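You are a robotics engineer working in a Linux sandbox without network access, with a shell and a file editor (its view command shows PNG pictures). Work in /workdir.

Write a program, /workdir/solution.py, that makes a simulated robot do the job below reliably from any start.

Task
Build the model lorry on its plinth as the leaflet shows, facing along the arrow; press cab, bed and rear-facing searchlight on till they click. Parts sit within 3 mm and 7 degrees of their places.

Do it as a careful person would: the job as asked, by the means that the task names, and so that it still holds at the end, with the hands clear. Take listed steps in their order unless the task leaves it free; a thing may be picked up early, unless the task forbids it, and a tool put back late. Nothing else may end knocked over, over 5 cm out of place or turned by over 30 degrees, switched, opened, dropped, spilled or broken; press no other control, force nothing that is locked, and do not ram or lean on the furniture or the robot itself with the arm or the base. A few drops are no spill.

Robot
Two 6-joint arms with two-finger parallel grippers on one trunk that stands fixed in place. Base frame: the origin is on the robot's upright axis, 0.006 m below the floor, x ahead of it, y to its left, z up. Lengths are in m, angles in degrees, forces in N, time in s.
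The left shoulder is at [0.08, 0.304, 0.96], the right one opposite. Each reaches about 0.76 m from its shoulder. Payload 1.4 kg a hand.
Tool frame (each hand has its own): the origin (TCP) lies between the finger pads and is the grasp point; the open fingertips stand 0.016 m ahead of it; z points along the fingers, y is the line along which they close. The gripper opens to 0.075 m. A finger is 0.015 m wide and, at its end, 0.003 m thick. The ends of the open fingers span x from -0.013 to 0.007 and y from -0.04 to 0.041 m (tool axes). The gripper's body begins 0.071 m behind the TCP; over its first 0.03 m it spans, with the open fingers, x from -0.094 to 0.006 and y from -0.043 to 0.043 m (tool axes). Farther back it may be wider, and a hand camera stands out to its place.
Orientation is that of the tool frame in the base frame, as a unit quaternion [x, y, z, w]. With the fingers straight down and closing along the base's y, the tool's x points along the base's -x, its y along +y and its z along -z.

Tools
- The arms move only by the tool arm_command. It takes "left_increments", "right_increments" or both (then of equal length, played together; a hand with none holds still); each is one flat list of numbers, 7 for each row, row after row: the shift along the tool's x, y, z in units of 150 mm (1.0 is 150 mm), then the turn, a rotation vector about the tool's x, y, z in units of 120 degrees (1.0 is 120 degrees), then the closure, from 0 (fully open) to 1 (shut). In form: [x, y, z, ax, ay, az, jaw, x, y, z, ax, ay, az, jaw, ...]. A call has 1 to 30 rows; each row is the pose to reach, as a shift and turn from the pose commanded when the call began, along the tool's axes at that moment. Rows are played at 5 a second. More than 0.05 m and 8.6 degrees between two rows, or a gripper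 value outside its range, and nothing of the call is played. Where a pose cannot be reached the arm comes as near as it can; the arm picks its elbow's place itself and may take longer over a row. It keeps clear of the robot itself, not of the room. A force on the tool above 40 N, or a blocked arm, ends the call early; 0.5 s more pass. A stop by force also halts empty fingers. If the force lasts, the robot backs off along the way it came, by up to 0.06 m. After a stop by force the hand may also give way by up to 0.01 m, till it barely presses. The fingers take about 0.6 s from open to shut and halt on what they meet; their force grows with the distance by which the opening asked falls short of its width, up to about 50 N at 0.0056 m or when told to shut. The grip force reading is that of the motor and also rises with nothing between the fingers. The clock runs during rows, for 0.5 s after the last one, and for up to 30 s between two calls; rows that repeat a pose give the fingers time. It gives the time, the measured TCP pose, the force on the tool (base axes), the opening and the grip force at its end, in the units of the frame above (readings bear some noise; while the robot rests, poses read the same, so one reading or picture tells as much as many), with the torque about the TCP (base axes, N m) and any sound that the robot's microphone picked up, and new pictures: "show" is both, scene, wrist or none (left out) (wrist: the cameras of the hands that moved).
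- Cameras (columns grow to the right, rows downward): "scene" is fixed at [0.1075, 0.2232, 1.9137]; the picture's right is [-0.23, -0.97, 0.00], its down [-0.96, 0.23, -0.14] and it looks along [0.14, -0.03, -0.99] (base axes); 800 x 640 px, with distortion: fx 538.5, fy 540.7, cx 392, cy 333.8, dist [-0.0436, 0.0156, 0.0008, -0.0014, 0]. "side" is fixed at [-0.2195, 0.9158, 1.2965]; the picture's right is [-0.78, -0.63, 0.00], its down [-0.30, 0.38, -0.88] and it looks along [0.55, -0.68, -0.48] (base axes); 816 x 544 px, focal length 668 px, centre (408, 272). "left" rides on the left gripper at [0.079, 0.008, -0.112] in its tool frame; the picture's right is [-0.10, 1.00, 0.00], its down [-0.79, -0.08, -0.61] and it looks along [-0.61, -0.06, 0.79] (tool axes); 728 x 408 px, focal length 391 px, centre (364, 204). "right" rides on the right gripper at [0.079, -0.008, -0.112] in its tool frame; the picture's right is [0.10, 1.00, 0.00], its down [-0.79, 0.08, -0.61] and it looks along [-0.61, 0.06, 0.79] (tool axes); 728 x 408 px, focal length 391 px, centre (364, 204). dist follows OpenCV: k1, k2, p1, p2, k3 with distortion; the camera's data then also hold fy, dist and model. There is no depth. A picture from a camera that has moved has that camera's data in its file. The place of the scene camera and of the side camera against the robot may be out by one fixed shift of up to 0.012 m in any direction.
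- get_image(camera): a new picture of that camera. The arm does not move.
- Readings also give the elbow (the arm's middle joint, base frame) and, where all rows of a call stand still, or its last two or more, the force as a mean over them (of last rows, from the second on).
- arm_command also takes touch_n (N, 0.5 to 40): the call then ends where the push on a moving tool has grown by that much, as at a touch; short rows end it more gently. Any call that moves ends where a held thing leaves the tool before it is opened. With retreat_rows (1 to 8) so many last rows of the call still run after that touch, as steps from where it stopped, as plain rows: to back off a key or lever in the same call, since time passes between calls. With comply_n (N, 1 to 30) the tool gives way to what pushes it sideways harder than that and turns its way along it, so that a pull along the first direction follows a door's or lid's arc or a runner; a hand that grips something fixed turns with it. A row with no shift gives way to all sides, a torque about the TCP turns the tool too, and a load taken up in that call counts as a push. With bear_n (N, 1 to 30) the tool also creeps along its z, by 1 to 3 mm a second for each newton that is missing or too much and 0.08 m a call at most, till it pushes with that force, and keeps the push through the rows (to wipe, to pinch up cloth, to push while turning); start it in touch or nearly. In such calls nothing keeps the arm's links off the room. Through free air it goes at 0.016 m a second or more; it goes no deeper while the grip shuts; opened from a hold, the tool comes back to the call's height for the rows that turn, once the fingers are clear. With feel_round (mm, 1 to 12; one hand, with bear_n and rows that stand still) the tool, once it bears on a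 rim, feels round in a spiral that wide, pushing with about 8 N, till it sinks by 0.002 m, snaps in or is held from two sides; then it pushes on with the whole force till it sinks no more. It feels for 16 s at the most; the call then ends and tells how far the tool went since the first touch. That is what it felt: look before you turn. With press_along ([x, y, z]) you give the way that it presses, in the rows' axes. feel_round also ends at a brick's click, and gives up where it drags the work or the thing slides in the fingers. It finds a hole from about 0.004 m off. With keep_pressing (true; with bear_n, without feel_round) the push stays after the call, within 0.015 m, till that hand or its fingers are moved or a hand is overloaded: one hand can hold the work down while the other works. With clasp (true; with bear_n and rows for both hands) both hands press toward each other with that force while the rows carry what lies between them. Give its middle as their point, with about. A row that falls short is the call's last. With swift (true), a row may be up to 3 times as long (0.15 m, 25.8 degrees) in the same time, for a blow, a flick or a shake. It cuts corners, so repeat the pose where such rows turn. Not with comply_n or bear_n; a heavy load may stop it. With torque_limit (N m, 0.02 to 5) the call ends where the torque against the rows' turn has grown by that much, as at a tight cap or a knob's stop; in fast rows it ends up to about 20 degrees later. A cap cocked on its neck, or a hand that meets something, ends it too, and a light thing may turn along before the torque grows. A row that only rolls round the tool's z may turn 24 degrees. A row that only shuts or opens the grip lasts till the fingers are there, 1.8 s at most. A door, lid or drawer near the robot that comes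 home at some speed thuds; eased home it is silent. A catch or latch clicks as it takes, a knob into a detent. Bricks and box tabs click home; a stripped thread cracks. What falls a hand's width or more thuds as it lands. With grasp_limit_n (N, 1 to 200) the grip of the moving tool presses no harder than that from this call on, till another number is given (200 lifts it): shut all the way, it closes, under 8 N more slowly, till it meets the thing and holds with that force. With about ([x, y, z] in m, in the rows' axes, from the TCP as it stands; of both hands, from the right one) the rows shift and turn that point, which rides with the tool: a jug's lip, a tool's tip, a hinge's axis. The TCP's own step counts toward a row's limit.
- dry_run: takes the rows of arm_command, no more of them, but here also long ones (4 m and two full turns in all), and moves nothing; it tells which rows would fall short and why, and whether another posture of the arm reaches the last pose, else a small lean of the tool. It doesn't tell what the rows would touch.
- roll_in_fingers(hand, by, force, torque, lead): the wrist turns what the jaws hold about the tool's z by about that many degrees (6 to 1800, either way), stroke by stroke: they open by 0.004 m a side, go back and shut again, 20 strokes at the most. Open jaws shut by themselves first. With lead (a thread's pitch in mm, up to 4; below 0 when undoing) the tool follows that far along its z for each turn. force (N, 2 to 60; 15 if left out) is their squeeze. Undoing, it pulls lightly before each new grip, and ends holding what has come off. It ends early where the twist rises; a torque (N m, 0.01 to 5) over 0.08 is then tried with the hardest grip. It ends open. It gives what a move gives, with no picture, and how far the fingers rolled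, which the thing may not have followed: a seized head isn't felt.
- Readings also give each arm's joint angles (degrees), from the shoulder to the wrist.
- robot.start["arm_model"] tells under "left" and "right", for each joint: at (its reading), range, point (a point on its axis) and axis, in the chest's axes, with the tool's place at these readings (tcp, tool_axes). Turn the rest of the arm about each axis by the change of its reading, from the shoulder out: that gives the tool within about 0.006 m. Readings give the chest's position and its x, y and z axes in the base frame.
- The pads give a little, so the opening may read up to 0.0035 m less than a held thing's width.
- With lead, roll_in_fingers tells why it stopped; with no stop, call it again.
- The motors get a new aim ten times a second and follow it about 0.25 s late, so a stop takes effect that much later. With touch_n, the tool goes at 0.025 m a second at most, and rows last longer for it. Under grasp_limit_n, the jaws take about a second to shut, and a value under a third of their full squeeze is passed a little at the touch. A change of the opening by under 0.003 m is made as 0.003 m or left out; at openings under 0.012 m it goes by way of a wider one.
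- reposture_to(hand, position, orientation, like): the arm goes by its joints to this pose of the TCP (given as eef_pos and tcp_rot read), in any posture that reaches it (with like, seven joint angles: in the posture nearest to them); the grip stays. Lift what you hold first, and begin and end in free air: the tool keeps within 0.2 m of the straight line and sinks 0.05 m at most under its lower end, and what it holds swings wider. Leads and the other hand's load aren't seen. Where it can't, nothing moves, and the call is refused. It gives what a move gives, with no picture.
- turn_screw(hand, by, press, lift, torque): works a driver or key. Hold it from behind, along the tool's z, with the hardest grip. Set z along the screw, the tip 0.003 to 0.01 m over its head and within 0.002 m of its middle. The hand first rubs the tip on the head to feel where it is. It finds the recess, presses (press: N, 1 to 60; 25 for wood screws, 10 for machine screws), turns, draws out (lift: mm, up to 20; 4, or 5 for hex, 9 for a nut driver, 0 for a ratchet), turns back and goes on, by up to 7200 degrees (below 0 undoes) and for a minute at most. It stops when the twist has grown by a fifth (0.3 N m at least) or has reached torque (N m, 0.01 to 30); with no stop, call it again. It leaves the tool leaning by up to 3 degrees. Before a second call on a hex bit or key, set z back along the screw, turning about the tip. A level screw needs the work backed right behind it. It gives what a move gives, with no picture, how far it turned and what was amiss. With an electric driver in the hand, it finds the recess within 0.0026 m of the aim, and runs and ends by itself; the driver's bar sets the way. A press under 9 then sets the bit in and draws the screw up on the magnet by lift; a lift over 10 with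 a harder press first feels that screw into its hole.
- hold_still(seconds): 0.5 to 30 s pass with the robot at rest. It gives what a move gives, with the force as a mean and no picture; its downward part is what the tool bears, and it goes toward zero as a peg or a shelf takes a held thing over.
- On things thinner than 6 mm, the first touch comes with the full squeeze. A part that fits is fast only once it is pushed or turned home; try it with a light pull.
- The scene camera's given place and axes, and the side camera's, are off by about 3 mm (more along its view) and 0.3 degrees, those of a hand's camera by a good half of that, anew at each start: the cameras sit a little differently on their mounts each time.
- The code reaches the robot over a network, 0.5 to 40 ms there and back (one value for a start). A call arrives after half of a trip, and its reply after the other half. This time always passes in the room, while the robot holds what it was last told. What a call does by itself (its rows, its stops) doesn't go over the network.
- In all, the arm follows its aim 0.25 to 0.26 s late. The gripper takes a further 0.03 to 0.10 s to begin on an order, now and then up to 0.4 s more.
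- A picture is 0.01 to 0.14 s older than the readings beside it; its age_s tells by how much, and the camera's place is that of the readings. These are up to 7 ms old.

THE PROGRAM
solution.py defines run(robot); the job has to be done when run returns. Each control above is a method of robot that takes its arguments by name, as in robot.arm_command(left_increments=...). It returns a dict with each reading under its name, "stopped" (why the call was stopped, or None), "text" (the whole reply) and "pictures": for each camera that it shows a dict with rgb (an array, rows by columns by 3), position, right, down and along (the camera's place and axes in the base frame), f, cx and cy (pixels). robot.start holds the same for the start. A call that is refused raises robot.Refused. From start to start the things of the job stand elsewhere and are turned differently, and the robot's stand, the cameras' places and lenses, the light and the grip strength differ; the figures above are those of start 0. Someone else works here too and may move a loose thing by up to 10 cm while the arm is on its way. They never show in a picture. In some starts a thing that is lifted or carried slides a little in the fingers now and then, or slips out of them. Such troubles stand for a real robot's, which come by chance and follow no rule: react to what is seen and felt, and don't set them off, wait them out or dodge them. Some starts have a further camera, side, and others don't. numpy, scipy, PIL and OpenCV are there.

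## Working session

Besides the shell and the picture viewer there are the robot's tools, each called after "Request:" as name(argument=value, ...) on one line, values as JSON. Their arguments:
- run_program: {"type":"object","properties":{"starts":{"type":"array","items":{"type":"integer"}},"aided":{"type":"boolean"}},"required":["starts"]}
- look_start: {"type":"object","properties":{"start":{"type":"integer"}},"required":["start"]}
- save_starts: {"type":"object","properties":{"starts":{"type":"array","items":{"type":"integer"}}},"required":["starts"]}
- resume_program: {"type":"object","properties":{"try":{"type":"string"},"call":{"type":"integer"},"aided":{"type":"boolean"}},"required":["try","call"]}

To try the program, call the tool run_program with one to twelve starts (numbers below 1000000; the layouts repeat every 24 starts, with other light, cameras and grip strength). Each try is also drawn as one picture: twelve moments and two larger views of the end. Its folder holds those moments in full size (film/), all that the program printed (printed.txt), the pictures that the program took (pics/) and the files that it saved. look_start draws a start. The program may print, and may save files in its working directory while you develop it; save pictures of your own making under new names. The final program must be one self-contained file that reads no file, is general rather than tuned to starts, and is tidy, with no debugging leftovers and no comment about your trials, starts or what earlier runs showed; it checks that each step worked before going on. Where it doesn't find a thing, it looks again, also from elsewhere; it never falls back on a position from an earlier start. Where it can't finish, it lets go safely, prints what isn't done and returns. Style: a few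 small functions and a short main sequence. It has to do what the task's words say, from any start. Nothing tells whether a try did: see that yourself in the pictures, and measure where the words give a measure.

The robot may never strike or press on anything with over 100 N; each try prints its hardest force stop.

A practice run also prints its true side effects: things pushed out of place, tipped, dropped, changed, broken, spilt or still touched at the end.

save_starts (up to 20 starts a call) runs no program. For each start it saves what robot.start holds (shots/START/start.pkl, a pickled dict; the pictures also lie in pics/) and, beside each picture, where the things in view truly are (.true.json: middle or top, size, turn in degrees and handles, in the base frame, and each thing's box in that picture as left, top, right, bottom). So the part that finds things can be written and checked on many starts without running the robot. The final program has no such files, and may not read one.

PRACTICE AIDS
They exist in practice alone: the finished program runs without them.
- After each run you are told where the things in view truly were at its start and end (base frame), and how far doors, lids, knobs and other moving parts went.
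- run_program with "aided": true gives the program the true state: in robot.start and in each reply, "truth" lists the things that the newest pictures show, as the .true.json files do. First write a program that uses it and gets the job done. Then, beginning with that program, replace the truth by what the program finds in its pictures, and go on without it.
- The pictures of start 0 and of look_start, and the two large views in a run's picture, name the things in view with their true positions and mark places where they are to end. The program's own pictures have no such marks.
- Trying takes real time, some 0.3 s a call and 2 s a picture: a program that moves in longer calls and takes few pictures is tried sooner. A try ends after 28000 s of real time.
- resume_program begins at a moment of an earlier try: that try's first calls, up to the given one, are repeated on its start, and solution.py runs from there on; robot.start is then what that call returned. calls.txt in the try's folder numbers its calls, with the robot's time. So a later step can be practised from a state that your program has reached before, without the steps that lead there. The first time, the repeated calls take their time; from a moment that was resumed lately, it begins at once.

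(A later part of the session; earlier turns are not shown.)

```bash
cd /workdir && cat src/g_plan.py src/h_look.py
```

```text
# ---------------------------------------------------------------- planning

FINGER_SKINS = [(Shape(f.solids[:2]).skin(6), Shape(f.solids[2:]).skin(16)) for f in FINGERS]
HAND_SKINS = [Shape([solid]).skin(20) for solid in HAND.solids]
LIMB_SKINS = {k: shape.skin(40) for k, shape in LIMBS.items()}
LIMB_SKINS[1] = LIMB_SKINS[1][LIMB_SKINS[1][:, 2] > 150]
GAZES = np.array([turn(Z, yaw) @ turn(Y, 90 + down) @ turn(Z, roll) for yaw, down, roll
                  in itertools.product(range(0, 360, 15), range(15, 86, 10), (0, 120, 150, 180, 210, 240))])


def hand_pieces(tools, gaps, caution=1):
    """The hand as (points, poses, padding) pieces."""
    pieces = [(points, tools, 4 * caution) for points in HAND_SKINS]
    for (tip, root), s in zip(FINGER_SKINS, (1, -1)):
        poses = tools.copy()
        poses[:, :3, 3] += s * np.reshape(gaps, (-1, 1)) / 2 * tools[:, :3, 1]
        pieces += [(tip, poses, 0), (root, poses, 2 * caution)]
    return pieces


def least_gaps(pieces, obstacles, floor, enough):
    """For each pose, how near the pieces come to the obstacles and the floor, up to `enough`."""
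    least = np.full(len(pieces[0][1]), float(enough))
    obstacles = [(shape, inv(T)) for shape, T in obstacles]
    for points, poses, padding in pieces:
        middle = (points.min(0) + points.max(0)) / 2
        middles, radius = poses[:, :3] @ np.r_[middle, 1], norm(points - middle, axis=1).max() + padding
        least = np.minimum(least, (poses[:, 2, :3] @ points.T).min(1) + poses[:, 2, 3] - floor - padding)
        for shape, back in obstacles:
            near = shape.hull.box_distance(apply(back, middles)) - radius < np.where(least > -8, least, -np.inf)
            if near.any():
                local = back @ poses[near]
                there = points @ local[:, :3, :3].transpose(0, 2, 1) + local[:, None, :3, 3]
                least[near] = np.minimum(least[near], shape.distance(there, least[near, None] + padding).min(1) - padding)
    return least


def clearance(bench, arm, joints, gaps, without=(), enough=30):
    """How far the arm, with what it holds, stays from everything else in each posture."""
    links = link_poses(arm.base, joints)
    held = [each for thing in bench.on(arm) if thing not in without for each in (thing, *bench.on(thing))]
    pieces = hand_pieces(links[-1], gaps, arm.caution) + [(points, links[k], 10) for k, points in LIMB_SKINS.items()]
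    pieces += [(skin_of(thing.kind), links[-1] @ inv(arm.T) @ thing.T, 0) for thing in held]
    room = least_gaps(pieces, bench.bodies([arm, *held, *without]), bench.table.T[2, 3], enough)
    near = (links[-1][:, 0, 3] < 340) & (room > 0)
    if near.any():
        as_read = link_poses(arm.base, joints[near] - arm.misreading(joints[near], -1, 1)[0])[-1]
        pieces = hand_pieces(as_read, np.broadcast_to(gaps, near.shape)[near])
        room[near] = np.minimum(room[near], least_gaps(pieces, [(TRUNK, SAME)], -np.inf, enough + 8) - 8)
    return room


def roomy_opening(bench, arm, tool, least):
    """The opening, from `least` upward, that leaves the fingers most room at a tool pose, as long as each step gains."""
    gaps = np.minimum(least + np.arange(0, 21, 4), WIDEST)
    tools = np.array([tool] * len(gaps))
    fingers = least_gaps(hand_pieces(tools, gaps)[len(HAND_SKINS):], bench.bodies(bench.arms), -np.inf, 14)
    room = clearance(bench, arm, joints_for(arm.base, tools), gaps, enough=5)
    return gaps[np.cumprod((np.diff(fingers) > 0.8) & (room[1:] > room[0] - 0.3)).sum()]


@functools.cache
def skin_of(kind):
    return kind.shape.skin(10)


@functools.cache
def grips_of(kind):
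    """The grips in which the hand touches the part with its pads alone."""
    tools, widths = np.array([g.tool for g in kind.grips]), np.array([g.width for g in kind.grips])
    bodies = [(kind.shape, SAME)] + [(SIDE_BOARD.shape, slot) for slot in SLOTS if kind.name == "slotted block"]
    room = np.min([least_gaps(hand_pieces(tools, widths + more), bodies, -np.inf, 3) for more in (6, 13)], 0)
    return [Grip(g.tool, g.width, g.cost + 3 - r) for g, r in zip(kind.grips, room) if r > 0.9]


def strain(arm, tools):
    """A cost that grows toward the ends of the joints' ranges and is infinite beyond."""
    room = arm.room(joints_for(arm.base, tools)) - arm.caution * np.array([3, 4, 14, 2, 3, 4])
    return np.where(room > 0, (6, 6, 24, 6, 6, 6) / (np.abs(room) + (2, 2, 5, 2, 2, 2)), np.inf).sum(-1)


def grip_strain(arm, tools):
    """The strain of working at these poses, with room to lift and to draw back, plus costs for leaning and for past mishaps."""
    cost = (np.degrees(np.arccos(np.clip(-tools[..., 2, 2], -1, 1))) / 30) ** 2
    cost[cost > 8] = np.inf
    some = np.isfinite(cost)
    cost[some] += np.max([strain(arm, T) for T in (tools[some], shift(0, 0, 25) @ tools[some], tools[some] @ shift(0, 0, -25))], 0)
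    for T in arm.mishaps:
        cost[some] += 5 * np.exp(-(((tools[some] - T) * (2.5, 2.5, 2.5, 0.015)) ** 2).sum((1, 2)))
    return cost


def grip_costs(bench, thing, places, holds):
    """For each (arm, grip), the least cost of holding the thing at one of these places, and which place that is."""
    costs = np.full((len(holds), len(places)), np.inf)
    for arm in bench.arms:
        rows = np.array([k for k, hold in enumerate(holds) if hold[0] is arm], int)
        if len(rows):
            tools = places @ np.array([holds[k][1].tool for k in rows])[:, None]
            cost = grip_strain(arm, tools)
            some = np.isfinite(cost) & (cost <= cost.min(1, keepdims=True) + 4)
            shut, opened = np.array([(holds[k][1].width, holds[k][1].opening) for k in rows])[np.nonzero(some)[0]].T
            room = np.min([clearance(bench, arm, joints_for(arm.base, tools[some] @ shift(0, 0, -back)), gaps, [thing, *bench.arms], 15)
                           for back, gaps in ((0, shut), (0, opened), (25, opened))], 0)
            cost[some] += np.where(room > 0.9, 8 / np.maximum(room, 0.9), np.inf)
            costs[rows] = np.where(some, cost, np.inf) + [[holds[k][1].cost] for k in rows]
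    return costs.min(1), places[costs.argmin(1)]


def free_places(bench, thing):
    """Poses in which the thing could stand on bare table for a while, and a cost for the unsteady or cramped ones."""
    random, rests = np.random.default_rng(0), []
    for rest in thing.kind.rests:
        extent = np.ptp(apply(rest, thing.shape.hull.points), axis=0)
        if extent[2] < 4 * extent[:2].min() and (rest is thing.kind.rests[0] or np.abs(rest[2, :3]).max() > 0.9999):
            rests.append((rest, 0.3 * (extent[2] / extent[:2].min()) ** 2))
    turned = np.array([turn(Z, yaw) @ rest for yaw in range(0, 360, 5) for rest, _ in rests])
    places, costs = np.resize(turned, (20000, 4, 4)), np.resize([cost for _, cost in rests], 20000)
    places[:, :3, 3] += random.uniform((200, -600, 0), (680, 600, 0), (len(places), 3)) + bench.table.T[2, 3] * Z
    inside = random.permutation(np.nonzero((bench.ground @ places[:, [0, 1, 3], 3].T).max(0) < -20)[0])
    places, costs = places[inside], costs[inside]
    points = np.concatenate([apply(local, shape.skin(25)) for shape, local in bench.group(thing)[0]])
    room = least_gaps([(points, places, 0)], bench.bodies([thing, *bench.on(thing), *bench.arms]), -np.inf, 60)
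    free = np.nonzero(room > 16)[0][:max(300, 250000 // len(thing.kind.twins) // len(grips_of(thing.kind)))]
    corners = (places[free] @ np.c_[points, np.ones(len(points))].T)[:, [0, 1, 3]]
    overhang = np.maximum((bench.ground @ corners).max((1, 2)), 0)
    return places[free], costs[free] + 30 / room[free] + (overhang / 15) ** 2 + norm(places[free, :3, 3] - thing.centre, axis=1) / 400


def rough_costs(bench, thing, places):
    """Like grip_costs for every place and hold, but with the table as the only obstacle."""
    grips = grips_of(thing.kind)
    costs = np.full((len(places), len(bench.arms), len(grips)), np.inf)
    _, examples, rest = np.unique(places[:, 2].round(3), axis=0, return_index=True, return_inverse=True)
    for twin in thing.kind.twins:
        tools = twin @ np.array([grip.tool for grip in grips])
        pieces = hand_pieces((places[examples, None] @ tools).reshape(-1, 4, 4), [grip.opening for grip in grips] * len(examples))
        room = least_gaps(pieces, [], bench.table.T[2, 3], 15).reshape(len(examples), -1)[rest.ravel()]
        p, g = np.nonzero(room > 0.9)
        for k, arm in enumerate(bench.arms):
            costs[p, k, g] = np.minimum(costs[p, k, g], grip_strain(arm, places[p] @ tools[g]) + 8 / room[p, g])
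    return (costs + [grip.cost + 0.3 for grip in grips]).reshape(len(places), costs.shape[1] * len(grips))


class Move:
    """An arm takes a thing that lies at `start` in a grip and brings it to `end`; `offer` is a move that holds it out at `start`."""

    def __init__(self, hold, start, end, final, offer=None):
        (self.arm, self.grip), self.start, self.end, self.final, self.offer = hold, start, end, final, offer


def holds_of(bench, thing):
    return list(itertools.product(bench.arms, grips_of(thing.kind)))


def easiest_costs(bench, thing, choices):
    """Like grip_costs for every hold, over (place, extra cost) choices."""
    holds = holds_of(bench, thing)
    costs, places = map(np.array, zip(*[grip_costs(bench, thing, place @ thing.kind.twins, holds) for place, _ in choices]))
    costs += [[extra] for _, extra in choices]
    return costs.min(0), places[costs.argmin(0), np.arange(len(holds))]


def pick_costs(bench, thing):
    """The costs of the holds where the thing is now; a board in its slot, and at a pinch anything, rocks to suit the fingers."""
    choices = [(thing.T, 0)]
    if thing.parent is bench.block:
        choices += [(thing.T @ rocked(rock), abs(rock) / 2) for rock in np.arange(-12, 13, 4) - np.degrees(rotvec(thing.local)[0])]
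    elif bench.arms[0].caution < 1:
        pivots = [shift(*thing.centre) @ turn(Z, yaw) for yaw in range(0, 360, 45)]
        choices += [(pivot @ turn(X, rock) @ inv(pivot) @ thing.T, rock) for pivot in pivots for rock in (9, 18)]
    return easiest_costs(bench, thing, choices)


def seat_costs(bench, seat):
    return easiest_costs(bench, seat.part, [(seat.T @ slant, 1.5 * apart(slant, SAME)[1]) for slant in seat.slants])


def plan(bench, seat, regrip_cost=4):
    """The first move on the easiest way to the seat, which may set its part down to change grip or hand."""
    thing, twins, holds = seat.part, seat.part.kind.twins, holds_of(bench, seat.part)
    (first, starts), (last, ends) = pick_costs(bench, thing), seat_costs(bench, seat)
    direct = (first + last).argmin()
    bound = first[direct] + last[direct]
    if bound > first.min() + last.min() + regrip_cost + 4:
        places, stay = free_places(bench, thing)
        costs = rough_costs(bench, thing, places)
        checked = {}
        while len(places) and len(checked) < 150:
            total, stops = cheapest_chain(first, costs, stay + regrip_cost, last)
            if total >= bound:
                break
            if all(stop in checked for stop in stops):
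                trace("plan", thing, total, [(holds[k], places[p]) for p, k in stops])
                return Move(holds[stops[0][1]], starts[stops[0][1]], checked[stops[0]], False)
            for p, k in set(stops) - set(checked):
                (costs[p, k],), (checked[p, k],) = grip_costs(bench, thing, places[p] @ twins, [holds[k]])
    if np.isfinite(bound):
        trace("plan", thing, bound, [(holds[direct], ends[direct])])
        return Move(holds[direct], starts[direct], ends[direct], True)
    for _, g, t, given, taken in sorted(handovers(bench, thing, first, last), key=lambda option: option[0])[:60]:
        if can_meet(bench, thing, holds[g], given, holds[t], taken):
            trace("plan", thing, _, [(holds[g], given @ inv(holds[g][1].tool)), (holds[t], taken @ inv(holds[t][1].tool)), (holds[t], ends[t])])
            offer = Move(holds[g], starts[g], given @ inv(holds[g][1].tool), False)
            return Move(holds[t], taken @ inv(holds[t][1].tool), ends[t], True, offer)
    raise dead_end(bench, f"no way to bring the {thing.name} to its place")


def dead_end(bench, message):
    """The trouble to raise where no plan is found; the next one may use narrower margins."""
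    for arm in bench.arms:
        arm.caution *= 0.6
    return Trouble(message)


def handovers(bench, thing, first, last):
    """Ways to pass a thing from hand to hand: their cost, the numbers of the two holds, and the two tool poses."""
    holds, twins = holds_of(bench, thing), thing.kind.twins[::len(thing.kind.twins) // 8 + 1]
    tools, openings = np.array([grip.tool for _, grip in holds]), np.array([grip.opening for _, grip in holds])
    air = np.concatenate([shift(x, y, 190 + bench.table.T[2, 3]) @ GAZES for x in (330, 420) for y in (-90, 0, 90)])
    for giver in bench.arms:
        own, effort = np.array([arm is giver for arm, _ in holds]), grip_strain(giver, air)
        easy, takers = np.argsort(effort)[:1200], np.repeat(np.nonzero(~own & np.isfinite(last))[0], len(twins))
        for g in sorted(np.nonzero(own & np.isfinite(first))[0], key=first.item)[:16] if len(takers) else ():
            takes, hand = inv(tools[g]) @ np.resize(twins, (len(takers), 4, 4)) @ tools[takers], hand_bodies(SAME, holds[g][1].width + 4)
            room = np.min([least_gaps(hand_pieces(takes, openings[takers] - less), hand, -np.inf, 15) for less in (0, 13)], 0)
            costs = first[g] + last[takers] + np.where(room > 3, 60 / np.maximum(room, 3), np.inf)
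            for t in np.argsort(costs)[:min(np.isfinite(costs).sum(), 6)]:
                total = costs[t] + effort[easy] + grip_strain(bench.other(giver), air[easy] @ takes[t])
                if np.isfinite(total.min()):
                    yield total.min(), g, takers[t], air[easy][total.argmin()], air[easy][total.argmin()] @ takes[t]


def can_meet(bench, thing, giving, given, taking, taken):
    """Whether two holds have room at these tool poses, with both arms in place."""
    (giver, grip), (taker, other_grip) = giving, taking
    with giver.imagined_at(given, grip.width):
        return (clearance(bench, giver, joints_for(giver.base, given[None]), grip.width, [thing, taker])[0] > 25
                and clearance(bench, taker, joints_for(taker.base, taken[None]), other_grip.opening, [thing])[0] > 2)


def plan_shift(bench, thing, seats):
    """The move to bare table from where the thing, or what it carries, will best go to these seats."""
    holds, (first, starts), (places, stay) = holds_of(bench, thing), pick_costs(bench, thing), free_places(bench, thing)
    if not np.isfinite(first).any():
        raise dead_end(bench, f"no hand gets at the {thing.name}")
    guess = stay + (first + rough_costs(bench, thing, places)).min(1)
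    for seat in seats:
        guess += seat.effort(rough_costs(bench, seat.part, places @ inv(thing.T) @ seat.part.T), seat.outlook(bench)[1])
    best = np.inf, None
    for rank, p in enumerate(np.argsort(guess)[:min(np.isfinite(guess).sum(), 150)]):
        if best[0] < guess[p] + rank / 5:
            break
        costs, ends = grip_costs(bench, thing, places[p] @ thing.kind.twins, holds)
        k = (first + costs).argmin()
        with supposing({thing: (bench.table, inv(bench.table.T) @ places[p])}):
            total = first[k] + costs[k] + stay[p] + sum(seat.effort(*seat.outlook(bench)) for seat in seats)
        if total < best[0]:
            best = total, Move(holds[k], starts[k], ends[k], False)
    trace("SHIFT", thing.name, best[0], rank if np.isfinite(guess).any() else None)
    if not best[1]:
        raise dead_end(bench, f"no better place for the {thing.name}")
    return best[1]


def plan_touch(bench, spot):
    """The arm and the tool pose in which shut fingertips best press down on the origin of the spot."""
    tip, choices = np.array(list(itertools.product((-7, 5), (-3, 3), [16]))), []
    for lean, yaw in itertools.product(range(-40, 41, 10), range(0, 360, 30)):
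        tool = turn(X, lean) @ turn(Y, 180) @ turn(Z, yaw)
        ends = apply(tool, tip)
        choices.append((spot @ shift(*-ends[ends[:, 2] < ends[:, 2].min() + 0.5].mean(0)) @ tool, 2 * abs(np.sin(np.radians(yaw)))))
    tools, costs = np.array([tool for tool, _ in choices]), []
    for arm in bench.arms:
        room = clearance(bench, arm, joints_for(arm.base, shift(0, 0, 6) @ tools), 0, bench.arms, 6)
        costs.append(grip_strain(arm, tools) + [cost for _, cost in choices] + np.where(room > 1.5, 30 / np.maximum(room, 1), np.inf))
    side, best = np.unravel_index(np.argmin(costs), np.shape(costs))
    if not np.isfinite(costs[side][best]):
        raise Trouble("no hand reaches the place to press")
    return bench.arms[side], tools[best]


def cheapest_chain(first, costs, stay, last):
    """The cheapest way by one to three places, and the (place, hold) pairs at which it sets down and takes up."""
    best, holding, steps = (np.inf, []), first, []
    for _ in range(3):
        arriving = holding + costs
        leaving = (arriving.min(1) + stay)[:, None] + costs
        holding = leaving.min(0)
        steps.append((arriving.argmin(1), leaving.argmin(0)))
        hold, stops = (holding + last).argmin(), []
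        for arrived_with, left_from in steps[::-1]:
            place = left_from[hold]
            stops = [(place, arrived_with[place]), (place, hold)] + stops
            hold = arrived_with[place]
        best = min(best, ((holding + last).min(), stops))
    return best


def paced(corners, step):
    """Joint angles from corner to corner, in steps that move the tool about as far as that turn of the shoulder."""
    return np.concatenate([np.linspace(a, b, int(np.abs((b - a) * (1, 1, 1, 0.7, 0.6, 0.45)).max() / step) + 2)[1:]
                           for a, b in itertools.pairwise(corners) if (a != b).any()])


def route(bench, arm, goal, margin, first_attempt):
    """The corners of a clear way to the goal; near its ends it may be as tight as they are."""
    start = arm.joints
    tight = np.minimum(clearance(bench, arm, np.array([start, goal]), arm.gap), margin) - 1.5
    random, best = np.random.default_rng(first_attempt), (-np.inf, None)
    for attempt in range(first_attempt, 70):
        rise = min(attempt, 4) * 40 if attempt < 5 else random.uniform(20, 200)
        vias = []
        for end, other in ((start, goal), (goal, start)):
            aside = random.normal(size=3) * (attempt >= 5) * min(4 * attempt, 70)
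            via = joints_for(arm.base, shift(*aside[:2], rise) @ link_poses(arm.base, end)[-1])
            via += (other - end) * random.uniform(0, 0.6, 6) * (random.random(6) < 0.3 * (attempt >= 12))
            vias.append(np.clip(via, LIMITS[0] + (0.1, 0.1, 0.3, 0.1, 0.1, 0.1), LIMITS[1] - 0.07) if attempt else end)
        path = paced([start, *vias, goal], 0.04)
        places = link_poses(arm.base, np.r_[[start], path])[-1][:, :3, 3]
        wanted = np.min([t + 0.15 * norm(places[1:] - end, axis=1) for t, end in zip(tight, places[[0, -1]])], 0)
        slack = (clearance(bench, arm, path, arm.gap, enough=margin) - np.minimum(wanted, margin)).min()
        best = max(best, (slack, [start, *vias, goal]), key=lambda pair: pair[0])
        if best[0] >= -0.005 * margin * attempt:
            return best[1]
    raise Trouble(f"no clear way for the {arm.side} arm")


def way_out(bench, arm, tool, ways):
    """The nearest pose on one of the straight ways from the tool pose at which the arm has room to travel."""
    best, lengths = (-np.inf, tool), np.arange(0, 80, 5)
    for rank, way in enumerate(ways):
        tools = np.array([shift(*way * length) @ tool for length in lengths])
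        joints = joints_for(arm.base, tools)
        room = clearance(bench, arm, joints, arm.gap, enough=14)
        in_reach = (arm.room(joints) > (0, 0, 8, 0, 0, 0)).all(1)
        fine = np.cumprod((in_reach & (room > min(room[0], 3) - 1)) | ((lengths <= 15) & (rank == 0)))
        worth = np.where(fine, room - 0.02 * np.abs(lengths - 25) - rank, -np.inf)
        best = max(best, (worth.max(), tools[worth.argmax()]), key=lambda pair: pair[0])
    return best[1]


def viewpoints(bench, arm, points, distance, prefer, margin=20, without=(), unlike=()):
    """Postures, best first, from which the hand's camera sees the points; `prefer` gives a cost for each direction of view."""
    target, mount = points.mean(0), arm.camera.local
    tools = np.concatenate([shift(*target) @ GAZES @ shift(0, 0, -distance * k) @ turn(Y, 25) @ shift(*-mount[:3, 3]) for k in (1, 1.25, 1.5, 1.75)])
    cost = np.concatenate([prefer(GAZES[:, :3, 2]) + k for k in (0, 1.5, 3, 4.5)]) + strain(arm, tools)
    joints, order = joints_for(arm.base, tools), np.zeros(0, int)
    cost += 0.4 * np.abs(joints - arm.joints).max(1) + tools[:, 2, 2] + sum(12 * np.exp(-norm(joints - other, axis=1)) for other in unlike)
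    for some in np.array_split(np.argsort(cost)[:np.isfinite(cost).sum()], 10):
        if len(order) < 40 and len(some):
            order = np.r_[order, some[clearance(bench, arm, joints[some], arm.gap, enough=margin) >= margin]][:40]
    others = bench.bodies([arm, *without])
    for k in order:
        eye = (tools[k] @ mount)[:3, 3]
        reach = norm(points - eye, axis=1)
        cost[k] += 6 * np.mean(cast(others, eye, (points - eye) / reach[:, None])[0] < reach - 3)
    return joints[order[np.argsort(cost[order])]]


# ---------------------------------------------------------------- moving about and looking

def travel(bench, arm, joints, margin=18):
    """Moves to a posture by a clear way, gently with a load, and with a detour where the robot keeps farther from itself."""
    if np.abs(joints - arm.joints).max() < 0.01:
        return None
    for first_attempt in (0, 6, 12, 18):
        with contextlib.suppress(Barred):
            return arm.follow(paced(route(bench, arm, joints, margin, first_attempt), 0.025 if bench.on(arm) else 0.08))
    raise Trouble(f"the {arm.side} arm would not get there")


def park(bench, arm, swing=105, margin=25):
    joints = np.radians([swing * arm.outward, -15, 115, 72, 0, 0])
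    if np.abs(joints - arm.joints).max() > 0.1:
        travel(bench, arm, joints, margin)


def survey(bench):
    """Checks from overhead that the loose things are still in their places, and finds those that are not."""
    first = bench.ground is None
    for arm in bench.arms:
        park(bench, arm, margin=50 if first else 25)
    picture = bench.snap()
    for thing in bench.things[0 if first else 3:]:
        if not thing.parent:
            bench.find(picture, thing, thing.kind.rests if thing.astray else [thing.rest], 0.15)
    for thing in bench.things[3:]:
        if bench.on_table(thing):
            score = Search(picture, *bench.group(thing)).climb(thing.T, lying(4, 3), 60)[1]
            if score < 0.1:
                trace("gone", thing.name, score)
                bench.find(picture, thing, [thing.rest], 0.16 + max(score, 0))


def look_at(bench, points, distance, margin=20, without=()):
    """Takes a picture of the points with the nearer hand's camera; returns that arm and the picture."""
    arm = min(bench.arms, key=lambda arm: norm(arm.base - points.mean(0)))
    park(bench, bench.other(arm))
    arm.open_to(WIDEST)
    unlike = [joints_for(arm.base, T) for T in arm.mishaps]
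    postures = viewpoints(bench, arm, points, distance, lambda ahead: 6 * np.abs(ahead[:, 2] + 0.8), margin, without, unlike)
    if not len(postures):
        raise Hidden("no hand gets a view")
    travel(bench, arm, postures[0], margin)
    return arm, bench.snap(arm)


def hunt(bench, thing):
    """Looks for a lost thing with the hands' cameras, from where it was last known outward."""
    spots = np.array(list(itertools.product(range(280, 800, 190), range(-570, 600, 190), [1])))
    spots = sorted(spots[(bench.ground @ spots.T).max(0) < 90, :2], key=lambda spot: norm(spot - thing.lost_at))
    for rank, spot in enumerate([thing.lost_at, *spots]):
        with contextlib.suppress(Trouble):
            _, picture = look_at(bench, np.array([[*spot, bench.table.T[2, 3]]]), 300, 75)
            if bench.find(picture, thing, thing.kind.rests + thing.kind.tilts * (rank < 3), 0.28, spot, 130):
                return
    raise Trouble(f"the {thing.name} is not to be found")


def recognise(bench, picture, thing):
    """Whether a thing shows at its place or, pushed or fallen over, near it."""
    if not bench.on_table(thing) and not thing.astray:
        return bench.see(picture, thing)
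    before, centre = thing.T, thing.centre
    searches = ([thing.rest], 0.3, 30), (thing.kind.rests, 0.17, 70), (thing.kind.tilts, 0.17, 50)
    for rests, least, reach in searches[1:] if thing.astray else searches[:2]:
        if bench.find(picture, thing, rests, least, centre, reach):
            unmoved = max(apart(before, thing.like(before))) < 13
            if bench.see(picture, thing, {thing: FALL_DOUBT if thing.astray else PLACE_DOUBT}, 0.3 if unmoved else 0.42):
                return True
    return False


def see_boards(bench, picture):
    """Measures the boards in the block, which stand upright or lean to one side; returns those that show."""
    for board_ in bench.on(bench.block):
        board_.attach(bench.block, bench.block.T @ bench.slots[board_], SLOT_PLAY)
        (members, others), cov = bench.group(board_), bench.belief.relative(board_, picture.frame)[1]
        lean = max((0, -11, 11), key=lambda lean: Fit(picture, members, board_.T @ rocked(lean), cov, others).score)
        board_.local = board_.local @ rocked(lean)
    return [board_ for board_ in bench.on(bench.block) if bench.see(picture, board_)]


def inspect(bench, thing):
    """Measures a thing with a hand's camera, and returns that arm."""
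    target = bench.block if thing.parent is bench.block else thing
    if not target.parent:
        hunt(bench, target)
    for _ in range(2):
        points, shown = apply(target.T, skin_of(target.kind)[::4]), []
        with contextlib.suppress(Hidden):
            arm, picture = look_at(bench, points, 190 + target.shape.hull.radius / 2, without=[target])
            shown += [target] if recognise(bench, picture, target) else []
            shown += see_boards(bench, picture) if bench.block in shown else []
            if thing in shown:
                return arm
            arm.mishaps.append(arm.T)
    missing = thing if shown else target
    missing.missed_at.append(points.mean(0))
    if missing is target or len(missing.missed_at) > 1:
        missing.lose()
    raise Trouble(f"the {missing.name} is not where it was")


def blur(bench, picture, things, pivot):
    """How uncertain a picture would leave the poses of things against one another, as a step about the pivot."""
    cov = 0
    for thing in things:
        members, others = bench.group(thing)
        edges = Edges(picture, members, thing.T, others, 250)
        J = edges.motion @ lever(thing.T[:3, 3] - pivot)
        cov += np.linalg.inv((J.T * edges.worth ** 2) @ J + np.linalg.inv(spread(1.5, 0.5)))
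    return cov


def post_watcher(bench, arm, tool, things, pivot):
    """Brings the other hand's camera to where it adds most to the arm's own view from a tool pose; returns who looks."""
    other = bench.other(arm)
    with arm.imagined_at(tool, arm.gap):
        own = arm.lens.taken_from(arm.camera.T)
        known, ray = np.linalg.inv(blur(bench, own, things, pivot)), (pivot - own.eye) / norm(pivot - own.eye)
        postures = viewpoints(bench, other, apply(things[0].T, skin_of(things[0].kind)[::3]), 175 + things[0].shape.hull.radius / 2,
                              lambda ahead: 4 * np.abs(ahead[:, 2] + 0.55) + 3 * np.abs(ahead @ ray), 30, things[:1])[:20]
        views = [other.lens.taken_from(T @ other.camera.local) for T in link_poses(other.base, postures)[-1]]
        left = [np.linalg.inv(known + np.linalg.inv(blur(bench, view, things, pivot))).diagonal() @ (1, 1, 0.3, 0, 0, 900) * (1 + 0.05 * rank)
                for rank, view in enumerate(views)]
    for posture in postures[np.argsort(left)]:
        if clearance(bench, other, posture[None], WIDEST)[0] > 22:
            other.open_to(WIDEST)
            travel(bench, other, posture, 22)
            return [arm, other]
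    return [arm]


def calibrate(bench, arm):
    """Learns the arm's errors by looking at the plinth in postures that differ from one another."""
    base, used = bench["plinth"], []
    for distance in (330, 280, 240, 240, 240, 280, 280, 280):
        margin = 55 if len(used) < 2 else 30
        postures = viewpoints(bench, arm, apply(base.T, skin_of(base.kind)[::20] * (1, 1, 0)), distance,
                              lambda ahead: 3 * np.abs(ahead[:, 2] + 0.8), margin, unlike=used)
        travel(bench, arm, postures[0], margin)
        if bench.see(bench.snap(arm), base, {arm: 2 * ARM_DOUBT}, 0.65):
            used.append(arm.joints)
        if len(used) == 5:
            break
    trace("calibrated", arm.side, np.degrees(arm.errors[:6]), arm.errors[12:] * DEG, bench.table.T[2, 3], base.T[:3, 3])


def get_ready(bench):
    """Finds the things, and learns the errors of both arms."""
    survey(bench)
    if not bench["plinth"].parent:
        raise Trouble("the plinth is not to be found")
    corners = np.concatenate([thing.corners for thing in bench.on(bench.table)])
    bench.ground = ConvexHull(corners[:, :2]).equations
    for arm in bench.arms:
        calibrate(bench, arm)
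        park(bench, arm)
    return True
```

```bash
cd /workdir && cat src/e_arm.py src/f_bench.py src/d_frames.py
```

```text
# ---------------------------------------------------------------- the arms

LIMITS = np.radians([[-148, -88, 14, -88, -88, -118], [148, 118, 175, 88, 88, 118]])
AXES = (2, 1, 1, 1, 0, 2)
LINKS = np.array([(0, 0, 0), (20, 0, 0), (0, 0, 264), (-60, 0, 245), (0, 0, 74), (0, 0, 0)], float)
TCP = np.array([44, 0, 166.4])
LINK_WEIGHTS = (14, 10, 4.5, 4, 7.5)
STIFFNESS = np.array([80, 80, 80, 10, 10, 10]) * 1000.0
BACKLASH = np.radians([0.14, 0.02, 0.02, 0.05, 0.05, 0.04])
GIVE = np.array([0.05, 0.04, 0.04, 0.06, 0.06, 0.05])
FRICTION = np.radians([0.3, 1.5, 1.0, 0.7, 0.7, 0.65])
SCATTER = np.radians([0.1, 0.4, 0.25, 0.15, 0.15, 0.15])
FINGER_SECTIONS = [(16, (-7, 5), 3), (0, (-17, 6), 7), (-28, (-38, 7), 12), (-55, (-90, 8), 22), (-69, (-98, 8), 23)]
FINGERS = [Shape([Solid([(x, s * y, z) for z, xs, thick in ends for x in xs for y in (0, thick)], BLACK)
                  for ends in zip(FINGER_SECTIONS, FINGER_SECTIONS[1:])]) for s in (1, -1)]
HAND = Shape([box((-94, 8), both(48), (-84, -63), BLACK), lathe([(30, -197), (30, -84)], BLACK, shift(-44), 8),
              box((-20, 75), both(10), (-127, -118), BLACK),
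              box(both(11), both(19), both(11), BLACK, shift(87.5, 0, -124) @ turn(Y, -38))])
LIMBS = {1: Shape([box(both(40), both(45), (-40, 304), WHITE)]),
         2: Shape([box((-98, -24), both(38), (-10, 280), WHITE), box((-98, 40), both(45), (-40, 70), BLACK)]),
         3: Shape([box((-85, 32), both(36), (-32, 106), BLACK)])}
STAND = Shape([box((-80, 158), both(445), (795, 862), BLACK), box((-85, 5), both(45), (862, 1500), BLACK)]
              + [box(both(42, 60), both(42, y), (862, 960), BLACK) for y in both(300)])
TRUNK = Shape(STAND.solids + [box((18, 130), both(50, y), (960, 1100), BLACK) for y in both(300)])


def hand_bodies(tool, gap):
    return [(finger, tool @ shift(0, s * gap / 2)) for finger, s in zip(FINGERS, (1, -1))] + [(HAND, tool)]


def link_poses(base, joints):
    """Poses of the six links and of the tool, for any array of joint angles."""
    T, poses = shift(*base), []
    for k, axis in enumerate(AXES):
        step = np.tile(shift(*LINKS[k]), joints.shape[:-1] + (1, 1))
        a, b = (axis + 1) % 3, (axis + 2) % 3
        step[..., a, a] = step[..., b, b] = np.cos(joints[..., k])
        step[..., b, a], step[..., a, b] = np.sin(joints[..., k]), -np.sin(joints[..., k])
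        T = T @ step
        poses.append(T)
    return poses + [T @ shift(*TCP)]


def joints_for(base, tools):
    """Joint angles with the elbow up for any array of tool poses; out of reach, the elbow is past its limit."""
    wrist = tools[..., :3, 3] - tools[..., :3, :3] @ TCP - base
    swing = np.arctan2(wrist[..., 1], wrist[..., 0])
    cos, sin = np.cos(swing)[..., None], np.sin(swing)[..., None]
    out, across = cos * tools[..., 0, :3] + sin * tools[..., 1, :3], cos * tools[..., 1, :3] - sin * tools[..., 0, :3]
    pitch = np.arctan2(-out[..., 2], -tools[..., 2, 2]) + np.pi
    r = norm(wrist[..., :2], axis=-1) - LINKS[1, 0] - LINKS[4, 2] * np.sin(pitch)
    z = wrist[..., 2] - LINKS[4, 2] * np.cos(pitch)
    upper, fore = LINKS[2, 2], norm(LINKS[3])
    bend = np.arccos(np.clip((r * r + z * z - upper ** 2 - fore ** 2) / (2 * upper * fore), -1, 1))
    shoulder = np.arctan2(r, z) - np.arctan2(fore * np.sin(bend), upper + fore * np.cos(bend))
    elbow = bend - np.arctan2(LINKS[3, 0], LINKS[3, 2])
    return np.stack([swing, shoulder, elbow, pitch - shoulder - elbow, -np.arcsin(np.clip(across[..., 2], -1, 1)),
                     np.arctan2(across[..., 0], across[..., 1])], -1)


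def twists(links, pivot):
    """The step about the pivot that each joint makes as it turns, as the columns of a matrix."""
    axes = np.stack([link[..., :3, axis] for link, axis in zip(links, AXES)], -2)
    places = np.stack([link[..., :3, 3] for link in links[:6]], -2)
    return np.concatenate([np.cross(axes, pivot[..., None, :] - places), axes], -1).swapaxes(-1, -2)


def weight_torques(links):
    torques = 0
    for k, weight in enumerate(LINK_WEIGHTS, 1):
        middle = (links[k][..., :3, 3] + links[k + 1][..., :3, 3]) / 2
        torques -= weight / 1000 * twists(links, middle)[..., 2, :] * (np.arange(6) <= k)
    return torques


def leeway(joints):
    """Degrees by which each joint stays inside its range."""
    return np.degrees(np.minimum(joints - LIMITS[0], LIMITS[1] - joints))


class Trouble(Exception):
    """A step did not work."""


class Barred(Trouble):
    """The robot would not follow a way."""


class Hidden(Trouble):
    """A place cannot be looked at."""


class Arm(Frame):
    """The frame is the tool's true pose: the read joints, their learnt errors, and a little slack."""
    SLACK = spread(0.8, 0.16)
    SUBSETS = np.array(list(itertools.product((0, 1), repeat=6)))[1:]

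    def __init__(self, belief, robot, side):
        super().__init__(belief, None, SAME, self.SLACK)
        self.robot, self.side, self.outward = robot, side, 1 if side == "left" else -1
        self.base = np.array([60, 300 * self.outward, 960.0])
        sizes = np.r_[np.radians([4, 0.9, 0.9, 2.8, 2.5, 2.8, 0.001, 0.03, 0.03, 0.1, 0.15, 0.2]), 15, 15, 15, np.radians([1, 1.5, 4.5])]
        self.error_slot = belief.add(np.diag(sizes ** 2))
        self.errors = np.r_[np.zeros(6), np.radians([0, 0.03, 0.03, 0.48, 0.4, 0.4]), np.zeros(6)]
        self.friction, self.bias = FRICTION, np.radians([0, -0.25, -0.15, 0, 0, 0])
        self.read = self.aim = self.taken_up = self.reading(robot.start)
        self.jaw, self.opening, self.clicks, self.caution, self.mishaps = 0.0, WIDEST, 0, 1, []
        self.note(robot.start)
        self.lens = Picture(robot.start["pictures"][side])
        self.camera = Frame(belief, self, inv(link_poses(self.base, self.read)[-1]) @ self.lens.T, spread((1.6, 1.2, 2.2), 0.2))
        self.assume_calibrated()

    def assume_calibrated(self):
        """With the fingers straight down, the errors leave the fingertips within some millimetres of the reading."""
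        for x, y in itertools.product((220, 400), (-220, 150)):
            tool = shift(*self.base + (x, y * self.outward, -130)) @ turn(Y, 180)
            joints, H = joints_for(self.base, tool), np.zeros((3, len(self.belief.cov)))
            H[:, self.error_slot] = self.jacobian(joints, tool[:3, 3])[:3] @ self.misreading(joints)[1]
            self.belief.absorb(H, np.eye(3) / 6 ** 2, -H[:, self.error_slot] @ self.errors / 6 ** 2, np.zeros((3, 3)))

    def misreading(self, joints, towards=1, rounds=2):
        """True less read angles, from the read ones (towards 1) or the true ones (-1), and its slope by the errors.

        The errors are each joint's zero, its sag under weight, and a shift and turn of the whole arm. The joints
        stand in for that shift and turn, but by no more than a limit, which tells near full stretch.
        """
        sag = np.eye(6) * weight_torques(link_poses(self.base, joints))[..., None]
        own, whole = self.errors[:6] + sag @ self.errors[6:12], 0
        for _ in range(rounds):
            links = link_poses(self.base, np.maximum(joints + towards * whole / 2 + min(towards, 0) * own, LIMITS[0] + 0.03))
            slope = np.linalg.inv(twists(links, self.base))
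            whole = slope @ self.errors[12:]
            size = np.maximum(norm(whole, axis=-1, keepdims=True) / 0.19, 1)
            whole = whole / size
        unit = whole * (size > 1) / 0.19
        slope = (slope - unit[..., None] * (unit[..., None, :] @ slope)) / size[..., None]
        return own + whole, np.concatenate([np.eye(6) + 0 * sag, sag, slope], -1)

    def room(self, joints):
        """Degrees by which both the true and the read angles stay inside their ranges."""
        room = leeway(joints)
        some = room.min(-1) > 0
        room[some] = np.minimum(room[some], leeway(joints[some] - self.misreading(joints[some], -1, 1)[0]))
        return room

    def jacobian(self, joints, pivot):
        return twists(link_poses(self.base, joints), pivot)

    def reading(self, reply):
        """The joint angles, refined by the finer reading of the tool."""
        get = lambda name: np.array(reply[f"{self.side}_{name}"])
        mirror = np.array([-self.outward, 1, 1, 1, -self.outward, -self.outward])
        read = np.radians(get("joint angles")[[0, 1, 3, 4, 5, 6]] - (0, 0, 0, 0, 90, 0)) * mirror
        tool = pose(Rotation.from_quat(get("tcp_rot")).as_matrix(), 1000 * get("eef_pos"))
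        J = self.jacobian(read, tool[:3, 3])
        weighted = J.T @ np.linalg.inv(spread(0.13, 0.045))
        miss = between(link_poses(self.base, read)[-1], tool)
        return read + np.linalg.solve(weighted @ J + np.eye(6) / np.radians(0.035) ** 2, weighted @ miss)

    def note(self, reply):
        read = self.reading(reply)
        kept = np.exp(-(np.degrees(norm(read - self.read)) + 0.2) / 50)
        self.local = nudged(SAME, kept * between(SAME, self.local))
        self.belief.fade(self.slot, kept, (1 - kept ** 2) * self.SLACK)
        coasted = np.abs(read - self.read) > 0.08
        self.read, self.gap = read, 1000 * float(reply[f"{self.side}_finger_gap"])
        self.taken_up = np.where(coasted, read, np.clip(self.taken_up, read - BACKLASH, read + BACKLASH))
        self.clicks += any(sound in reply["text"].partition("heard")[2] for sound in ("snap", "click"))
        trace("note", self, reply)
        self.correct(np.zeros(len(self.belief.cov)))

    def correct(self, errors):
        super().correct(errors)
        self.errors = self.errors + errors[self.error_slot]
        self.misread, self.terms = self.misreading(self.read)
        self.joints = self.taken_up - GIVE * (self.aim - self.read) + self.misread
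        self.links = link_poses(self.base, self.joints)

    @property
    def carrier(self):
        return self.links[-1]

    def motion(self, pivot):
        H = super().motion(pivot)
        H[:, self.error_slot] = self.jacobian(self.joints, pivot) @ self.terms
        return H

    @contextlib.contextmanager
    def imagined_at(self, tool, gap):
        kept, self.links, self.gap = (self.links, self.gap), link_poses(self.base, joints_for(self.base, tool)), gap
        try:
            yield
        finally:
            self.links, self.gap = kept

    def bodies(self):
        return hand_bodies(self.T, self.gap) + [(shape, self.links[k]) for k, shape in LIMBS.items()]

    def play(self, aims):
        """Sends joint aims as rows of tool poses, with more rows where the steps are too long."""
        rows = [self.aim]
        for aim in np.clip(aims, LIMITS[0] + 0.005, LIMITS[1] - 0.005):
            mm, degrees = apart(*link_poses(self.base, np.array([rows[-1], aim]))[-1])
            rows += list(np.linspace(rows[-1], aim, int(max(mm / 42, degrees / 7.5, np.abs(aim - rows[-1]).max() / 0.14)) + 2)[1:])
        while len(rows) > 1:
            tools = link_poses(self.base, np.array(rows[:31]))[-1]
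            steps = [np.r_[T[:3, 3] / 150, np.degrees(rotvec(T)) / 120, self.jaw] for T in inv(tools[0]) @ tools[1:]]
            steps = list(itertools.takewhile(lambda step: norm(step[3:6]) < 1.25, steps))
            order = {f"{self.side}_increments": np.ravel(steps).tolist()}
            if "fall short" in self.robot.dry_run(**order)["text"]:
                raise Barred(f"the {self.side} arm would not get there")
            reply = self.robot.arm_command(**order)
            rows = rows[len(steps):]
            self.aim = self.reading(reply) if reply["stopped"] else rows[0]
            self.note(reply)
            if reply["stopped"]:
                raise Trouble(f"the {self.side} arm was stopped: {reply['stopped']}")

    def lead(self, reads, ahead):
        """Leads the joints through these readings, each one ahead of its friction, and then takes the load off."""
        ways = np.tanh(np.diff(np.r_[[self.read], reads], axis=0) / np.radians(0.04))
        aims = reads + self.bias + ways * ahead
        self.play([*aims, aims[-1], reads[-1] + self.bias])

    def follow(self, path):
        self.lead(path - self.misreading(path, -1)[0], 0.85 * self.friction)

    def glide(self, goal, step=10):
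        """Moves the tool along a straight line."""
        start, way = self.T, between(self.T, goal)
        count = int(max(norm(way[:3]), 150 * norm(way[3:])) / step) + 1
        path = joints_for(self.base, np.array([nudged(start, way * (k + 1) / count) for k in range(count)]) @ inv(self.local))
        if leeway(path).min() < -4:
            raise Trouble(f"the {self.side} arm does not reach")
        self.follow(path)

    def settle(self, goal, weights, tries=12):
        """Steps as few joints as will do till the weighted miss is below 1; returns the number of steps."""
        extra = np.zeros(6)
        for count in range(tries):
            miss = weights @ between(self.T, goal)
            trace("settle", miss)
            if norm(miss) < 1 + 0.04 * count or (extra > 0.7 * self.friction).any():
                break
            A = (weights @ self.jacobian(self.joints, self.T[:3, 3])) * self.SUBSETS[:, None]
            steps = np.linalg.pinv(A) @ miss
            left = norm(miss - np.einsum("sij,sj->si", A, steps), axis=1) + (leeway(self.read + 1.2 * steps) < 1).any(1)
            step = steps[(norm(A * SCATTER, axis=(1, 2)) + left + 20 * np.maximum(left - 0.75 - 0.03 * count, 0)).argmin()]
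            step, before = np.clip(step, -0.06, 0.06) * (np.abs(step) > 1e-6), self.read
            step += (step != 0) * (self.taken_up - self.read + np.sign(step) * BACKLASH)
            self.lead([before + step], self.friction + extra)
            trace("data", self.side, step, self.read - before, self.bias, self.friction, extra)
            stuck = np.abs(self.read - before) < 0.3 * np.abs(step)
            unhindered = (np.abs(before + step - self.read) < 1.3 * FRICTION).all()
            short = np.clip(before + step - self.read + np.sign(step) * extra, -0.01, 0.01) * (step != 0) * ~stuck * unhindered
            self.bias = np.clip(self.bias + 0.25 * short, -0.6 * FRICTION, 0.6 * FRICTION)
            self.friction = np.clip(self.friction + 0.2 * short * np.sign(step), FRICTION / 2, FRICTION * 2)
            extra = np.where(stuck, np.minimum(extra + 0.2 * self.friction, FRICTION), 0)
        return count

    def sink(self, mm, shakes=0):
        """Lowers the tool by the shoulder alone, so that its way is known exactly; the wrist may shake more and more."""
        high = self.read + self.bias
        high[1] = max(high[1] + self.friction[1], self.aim[1])
        low = high + np.eye(6)[1] * mm / abs(self.jacobian(self.joints, self.T[:3, 3])[2, 1])
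        if shakes:
            wobble = [(0, 0, 0, np.cos(a), np.sin(a), np.sin(1.7 * a)) for a in 0.85 * np.arange(shakes)]
            self.play([*np.linspace(high, low, shakes) + np.linspace(1.4, 2.8, shakes)[:, None] * self.friction * wobble, low, low])
        else:
            self.play([*np.linspace(self.aim, low, 5)[2:], low])

    def bear(self, goal, forces):
        """Aims at the goal and pushes on what is there with each of the forces in turn."""
        way = joints_for(self.base, goal @ inv(self.local)) - self.joints
        share = np.minimum(np.arange(1, len(forces) + 1) / min(len(forces), 4), 1)[:, None]
        push = forces @ self.jacobian(self.joints, apply(self.T, (-1, 0, 8)))[:3] / STIFFNESS
        unloaded = self.joints - self.misread
        self.play(unloaded + self.bias + share * way + np.tanh(way / np.radians(0.2)) * self.friction + (1 + GIVE) * push)

    def relax(self):
        for _ in range(1 + (np.abs(self.aim - self.read).max() > 0.08)):
            self.play(np.linspace(self.aim, self.read + self.bias - GIVE * (self.aim - self.read), 4)[1:])

    def open_to(self, gap):
        jaw = float(np.clip(1 - gap / WIDEST, 0, 1))
        if jaw != self.jaw:
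            self.jaw = jaw
            self.play([self.aim] * 2)


# ---------------------------------------------------------------- the bench

MODEL_ERROR = spread(0.12, 0.08)
ARM_DOUBT = spread(4, 0.7)
PLACE_DOUBT = spread((4, 4, 2), (2, 2, 5))
FALL_DOUBT = spread(8, 8)
SLOT_PLAY = spread((2, 0.4, 0.3), (2, 0.3, 0.7))


class Bench:
    """The robot and the things on its table."""

    def __init__(self, robot):
        self.robot, self.belief = robot, Belief()
        self.arms = [Arm(self.belief, robot, side) for side in ("left", "right")]
        self.overhead = Frame(self.belief, None, Picture(robot.start["pictures"]["scene"]).T, spread(7, 0.3))
        self.table = Frame(self.belief, None, shift(0, 0, 740), spread((0, 0, 12), 0))
        kinds = [plinth(), LEAFLET, bottle(), chassis(), bed(), block(), cab(), spare(), *[axle()] * 3, bonnet(),
                 radiator(), searchlight(), SIDE_BOARD, SIDE_BOARD, TAIL_BOARD]
        self.things = [Thing(self.belief, kind) for kind in kinds]
        self.ground, self.in_doubt = None, False
        self.block, self.slots = self["slotted block"], dict(zip(self.things[-3:], SLOTS))
        for board_, slot in self.slots.items():
            board_.attach(self.block, self.block.T @ slot, SLOT_PLAY)

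    def all(self, name):
        return [thing for thing in self.things if thing.name == name]

    def __getitem__(self, name):
        return self.all(name)[0]

    def other(self, arm):
        return self.arms[arm is self.arms[0]]

    def on(self, frame):
        return [thing for thing in self.things if thing.parent is frame]

    def on_table(self, thing):
        return thing.parent is self.table and thing.corners[:, 2].min() < self.table.T[2, 3] + 6

    def bodies(self, without=()):
        things = [(thing.shape, thing.T) for thing in self.things if thing.parent and thing not in without]
        return things + [(STAND, SAME)] + [body for arm in self.arms if arm not in without for body in arm.bodies()]

    def snap(self, arm=None):
        name = arm.side if arm else "scene"
        data = self.robot.get_image(camera=name)["pictures"][name]
        trace("snap", self, name)
        return Picture(data, arm.camera if arm else self.overhead)

    def group(self, thing, with_boards=True):
        """The shapes to look for, which include what rides on the chassis or in the block, and all other bodies."""
        riders = self.on(thing) if thing.name == "chassis" or (with_boards and thing is self.block) else []
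        return [(thing.shape, SAME)] + [(t.shape, t.local) for t in riders], self.bodies([thing] + riders)

    def see(self, picture, thing, doubts=None, least=0.42):
        """Measures a thing near where it is expected, or as far off as the doubts in some frames allow.

        Returns whether it is there, or None where too little of it would show.
        """
        (members, others), doubts = self.group(thing, False), doubts or {thing: PLACE_DOUBT}
        H, cov = self.belief.relative(thing, picture.frame)
        fit = Fit(picture, members, thing.T, cov + 4 * MODEL_ERROR, others)
        step = between(thing.T, fit.T)
        surprised = step @ fit.prior @ step > 18
        if fit.count >= 60 and (surprised or fit.score < 0.75):
            wide = cov + sum(H[:, frame.slot] @ doubt @ H[:, frame.slot].T for frame, doubt in doubts.items())
            other = Fit(picture, members, thing.T, wide + 4 * MODEL_ERROR, others)
            if other.score > max(fit.score + (-0.02 if surprised else 0.04 + 10 / fit.count), least + 15 / fit.count):
                fit, cov = other, wide
                for frame, doubt in doubts.items():
                    frame.loosen(doubt)
                trace("doubted")
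        trace("see", picture, thing, fit, (members, others))
        if fit.count >= 30 and fit.score >= least:
            ray = 0.004 * np.r_[thing.centre - picture.eye, 0, 0, 0]
            noise = MODEL_ERROR + np.outer(ray, ray) + 0.003 * np.diag(cov.diagonal())
            self.belief.absorb(H, fit.info, np.linalg.solve(fit.cov, between(thing.T, fit.T)), noise)
            return True
        return False if fit.count >= 60 else None

    def tops(self, spots, thing):
        """Spots of the table, raised to where a thing that falls there would land."""
        sky = spots.mean(0) + 20000 * Z
        reach = norm(spots - sky, axis=1)
        depth = cast(self.bodies([thing, *self.on(thing), *self.arms]), sky, (spots - sky) / reach[:, None])[0]
        return spots + np.maximum(reach - depth, 0)[:, None] * Z

    def find(self, picture, thing, rests, least, around=(500, 0), reach=(440, 800)):
        """Searches the table, or the part of it around a point, for a thing that lies in one of these ways."""
        search = (LeafletSearch if thing.kind is LEAFLET else Search)(picture, *self.group(thing))
        x, y = (np.arange(*both(half, middle), search.step) for half, middle in zip(np.ones(2) * reach, around))
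        grid = np.stack(np.meshgrid(x, y, [self.table.T[2, 3]]), -1)
        spots = grid.reshape(-1, 3)
        spots = np.r_[spots, self.tops(spots, thing)] if thing.astray else spots
        possible = np.ones(len(spots), bool) if self.ground is None else (self.ground[:, :2] @ spots[:, :2].T + self.ground[:, 2:]).max(0) < 110
        for spot in thing.missed_at[-2:] if picture.frame is self.overhead else ():
            possible &= norm((spots - spot)[:, :2], axis=1) > 30
        _, explained, visible = search.at(search.sight(spots + apply(rests[0], thing.shape.hull.centre)).reshape(3, len(grid), -1))
        spots = np.unique(spots[possible & (visible & (explained < 0.85)).ravel() | (thing.kind is LEAFLET)], axis=0)
        guesses = []
        for rest in rests if len(spots) else ():
            rough = [search.climb(T, lying(search.step, 9), 100) for T in search.sweep(rest, spots, 12)]
            guesses += [search.polish(T) for T, _ in sorted(rough, key=lambda guess: -guess[1])[:5 if rest is thing.rest else 2]]
        taken = [other.T for other in self.all(thing.name) if other.parent and other is not thing]
        guesses = [(T, score) for T, score in guesses if all(norm((T - other)[:2, 3]) > 15 for other in taken)]
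        T, score = max(guesses, key=lambda guess: guess[1], default=(SAME, 0))
        trace("find", picture, thing, T, score, guesses)
        if thing is self.block and self.ground is not None and apart(T, thing.T)[1] > 90:
            unturned, rival = search.polish(T @ turn(Z, 180))
            T = unturned if rival > score - 0.04 else T
        if score >= least:
            thing.attach(self.table, T, lying(200, 20))
            H, _ = self.belief.relative(thing, picture.frame)
            self.belief.absorb(H, np.linalg.inv(spread((2, 2, 300), (30, 30, 3))), np.zeros(6), MODEL_ERROR)
        return score >= least


# ---------------------------------------------------------------- what is known, and how well

class Belief:
    """One Kalman filter over the poses of all things, the cameras' mounts and the arms' errors."""

    def __init__(self):
        self.cov, self.frames = np.zeros((0, 0)), []

    def add(self, cov):
        self.cov = block_diag(self.cov, cov)
        return slice(len(self.cov) - len(cov), len(self.cov))

    def fade(self, slot, kept, cov):
        self.cov[slot] *= kept
        self.cov[:, slot] *= kept
        self.cov[slot, slot] += cov

    def relative(self, frame, other):
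        """How the errors move a frame as seen from another, and the covariance of that step."""
        H = frame.motion(frame.T[:3, 3]) - other.motion(frame.T[:3, 3])
        return H, H @ self.cov @ H.T

    def absorb(self, H, info, pull, noise):
        gain = self.cov @ H.T @ np.linalg.inv(np.eye(len(H)) + info @ (H @ self.cov @ H.T + noise))
        self.cov -= gain @ info @ H @ self.cov
        self.cov = (self.cov + self.cov.T) / 2
        for frame in self.frames:
            frame.correct(gain @ pull)


class Frame:
    """An uncertain pose that rides on a parent frame."""

    def __init__(self, belief, parent, local, cov):
        self.belief, self.parent, self.local, self.slot = belief, parent, local, belief.add(cov)
        belief.frames.append(self)

    @property
    def carrier(self):
        return self.parent.T if self.parent else SAME

    @property
    def T(self):
        return self.carrier @ self.local

    def motion(self, pivot):
        H = self.parent.motion(pivot) if self.parent else np.zeros((6, len(self.belief.cov)))
        H[:, self.slot] += lever(pivot - self.T[:3, 3]) @ np.kron(np.eye(2), self.carrier[:3, :3])
        return H

    def correct(self, errors):
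        self.local = nudged(self.local, errors[self.slot])

    def loosen(self, cov):
        self.belief.fade(self.slot, 1, cov)

    def attach(self, parent, T, cov):
        self.parent, self.local = parent, inv(parent.T) @ T
        self.belief.fade(self.slot, 0, cov)


@contextlib.contextmanager
def supposing(places):
    """For the while, frames have these (parent, local pose) pairs."""
    kept = {frame: (frame.parent, frame.local) for frame in places}
    try:
        for frame, place in places.items():
            frame.parent, frame.local = place
        yield
    finally:
        for frame, place in kept.items():
            frame.parent, frame.local = place


class Thing(Frame):
    """A thing of some kind; it has no parent while its place is unknown."""

    def __init__(self, belief, kind):
        super().__init__(belief, None, kind.rests[0], np.zeros((6, 6)))
        self.kind, self.shape, self.name = kind, kind.shape, kind.name
        self.home, self.missed_at, self.astray, self.lost_at = None, [], False, np.array([450, 0])

    def lose(self):
        self.lost_at = self.lost_at if self.astray else self.centre[:2]
        self.local, self.parent, self.astray = self.T, None, True

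    @property
    def centre(self):
        return apply(self.T, self.shape.hull.centre)

    @property
    def corners(self):
        return apply(self.T, self.shape.hull.points)

    def like(self, T):
        """Of the poses that look the same as its own, the one that is turned most like T."""
        poses = self.T @ self.kind.twins
        return poses[np.einsum("nij,ij->n", poses[:, :3, :3], T[:3, :3]).argmax()]

    @property
    def rest(self):
        """The way of lying that is nearest to its pose."""
        return max(self.kind.rests, key=lambda rest: ((self.T @ self.kind.twins)[:, 2, :3] @ rest[2, :3]).max())
```

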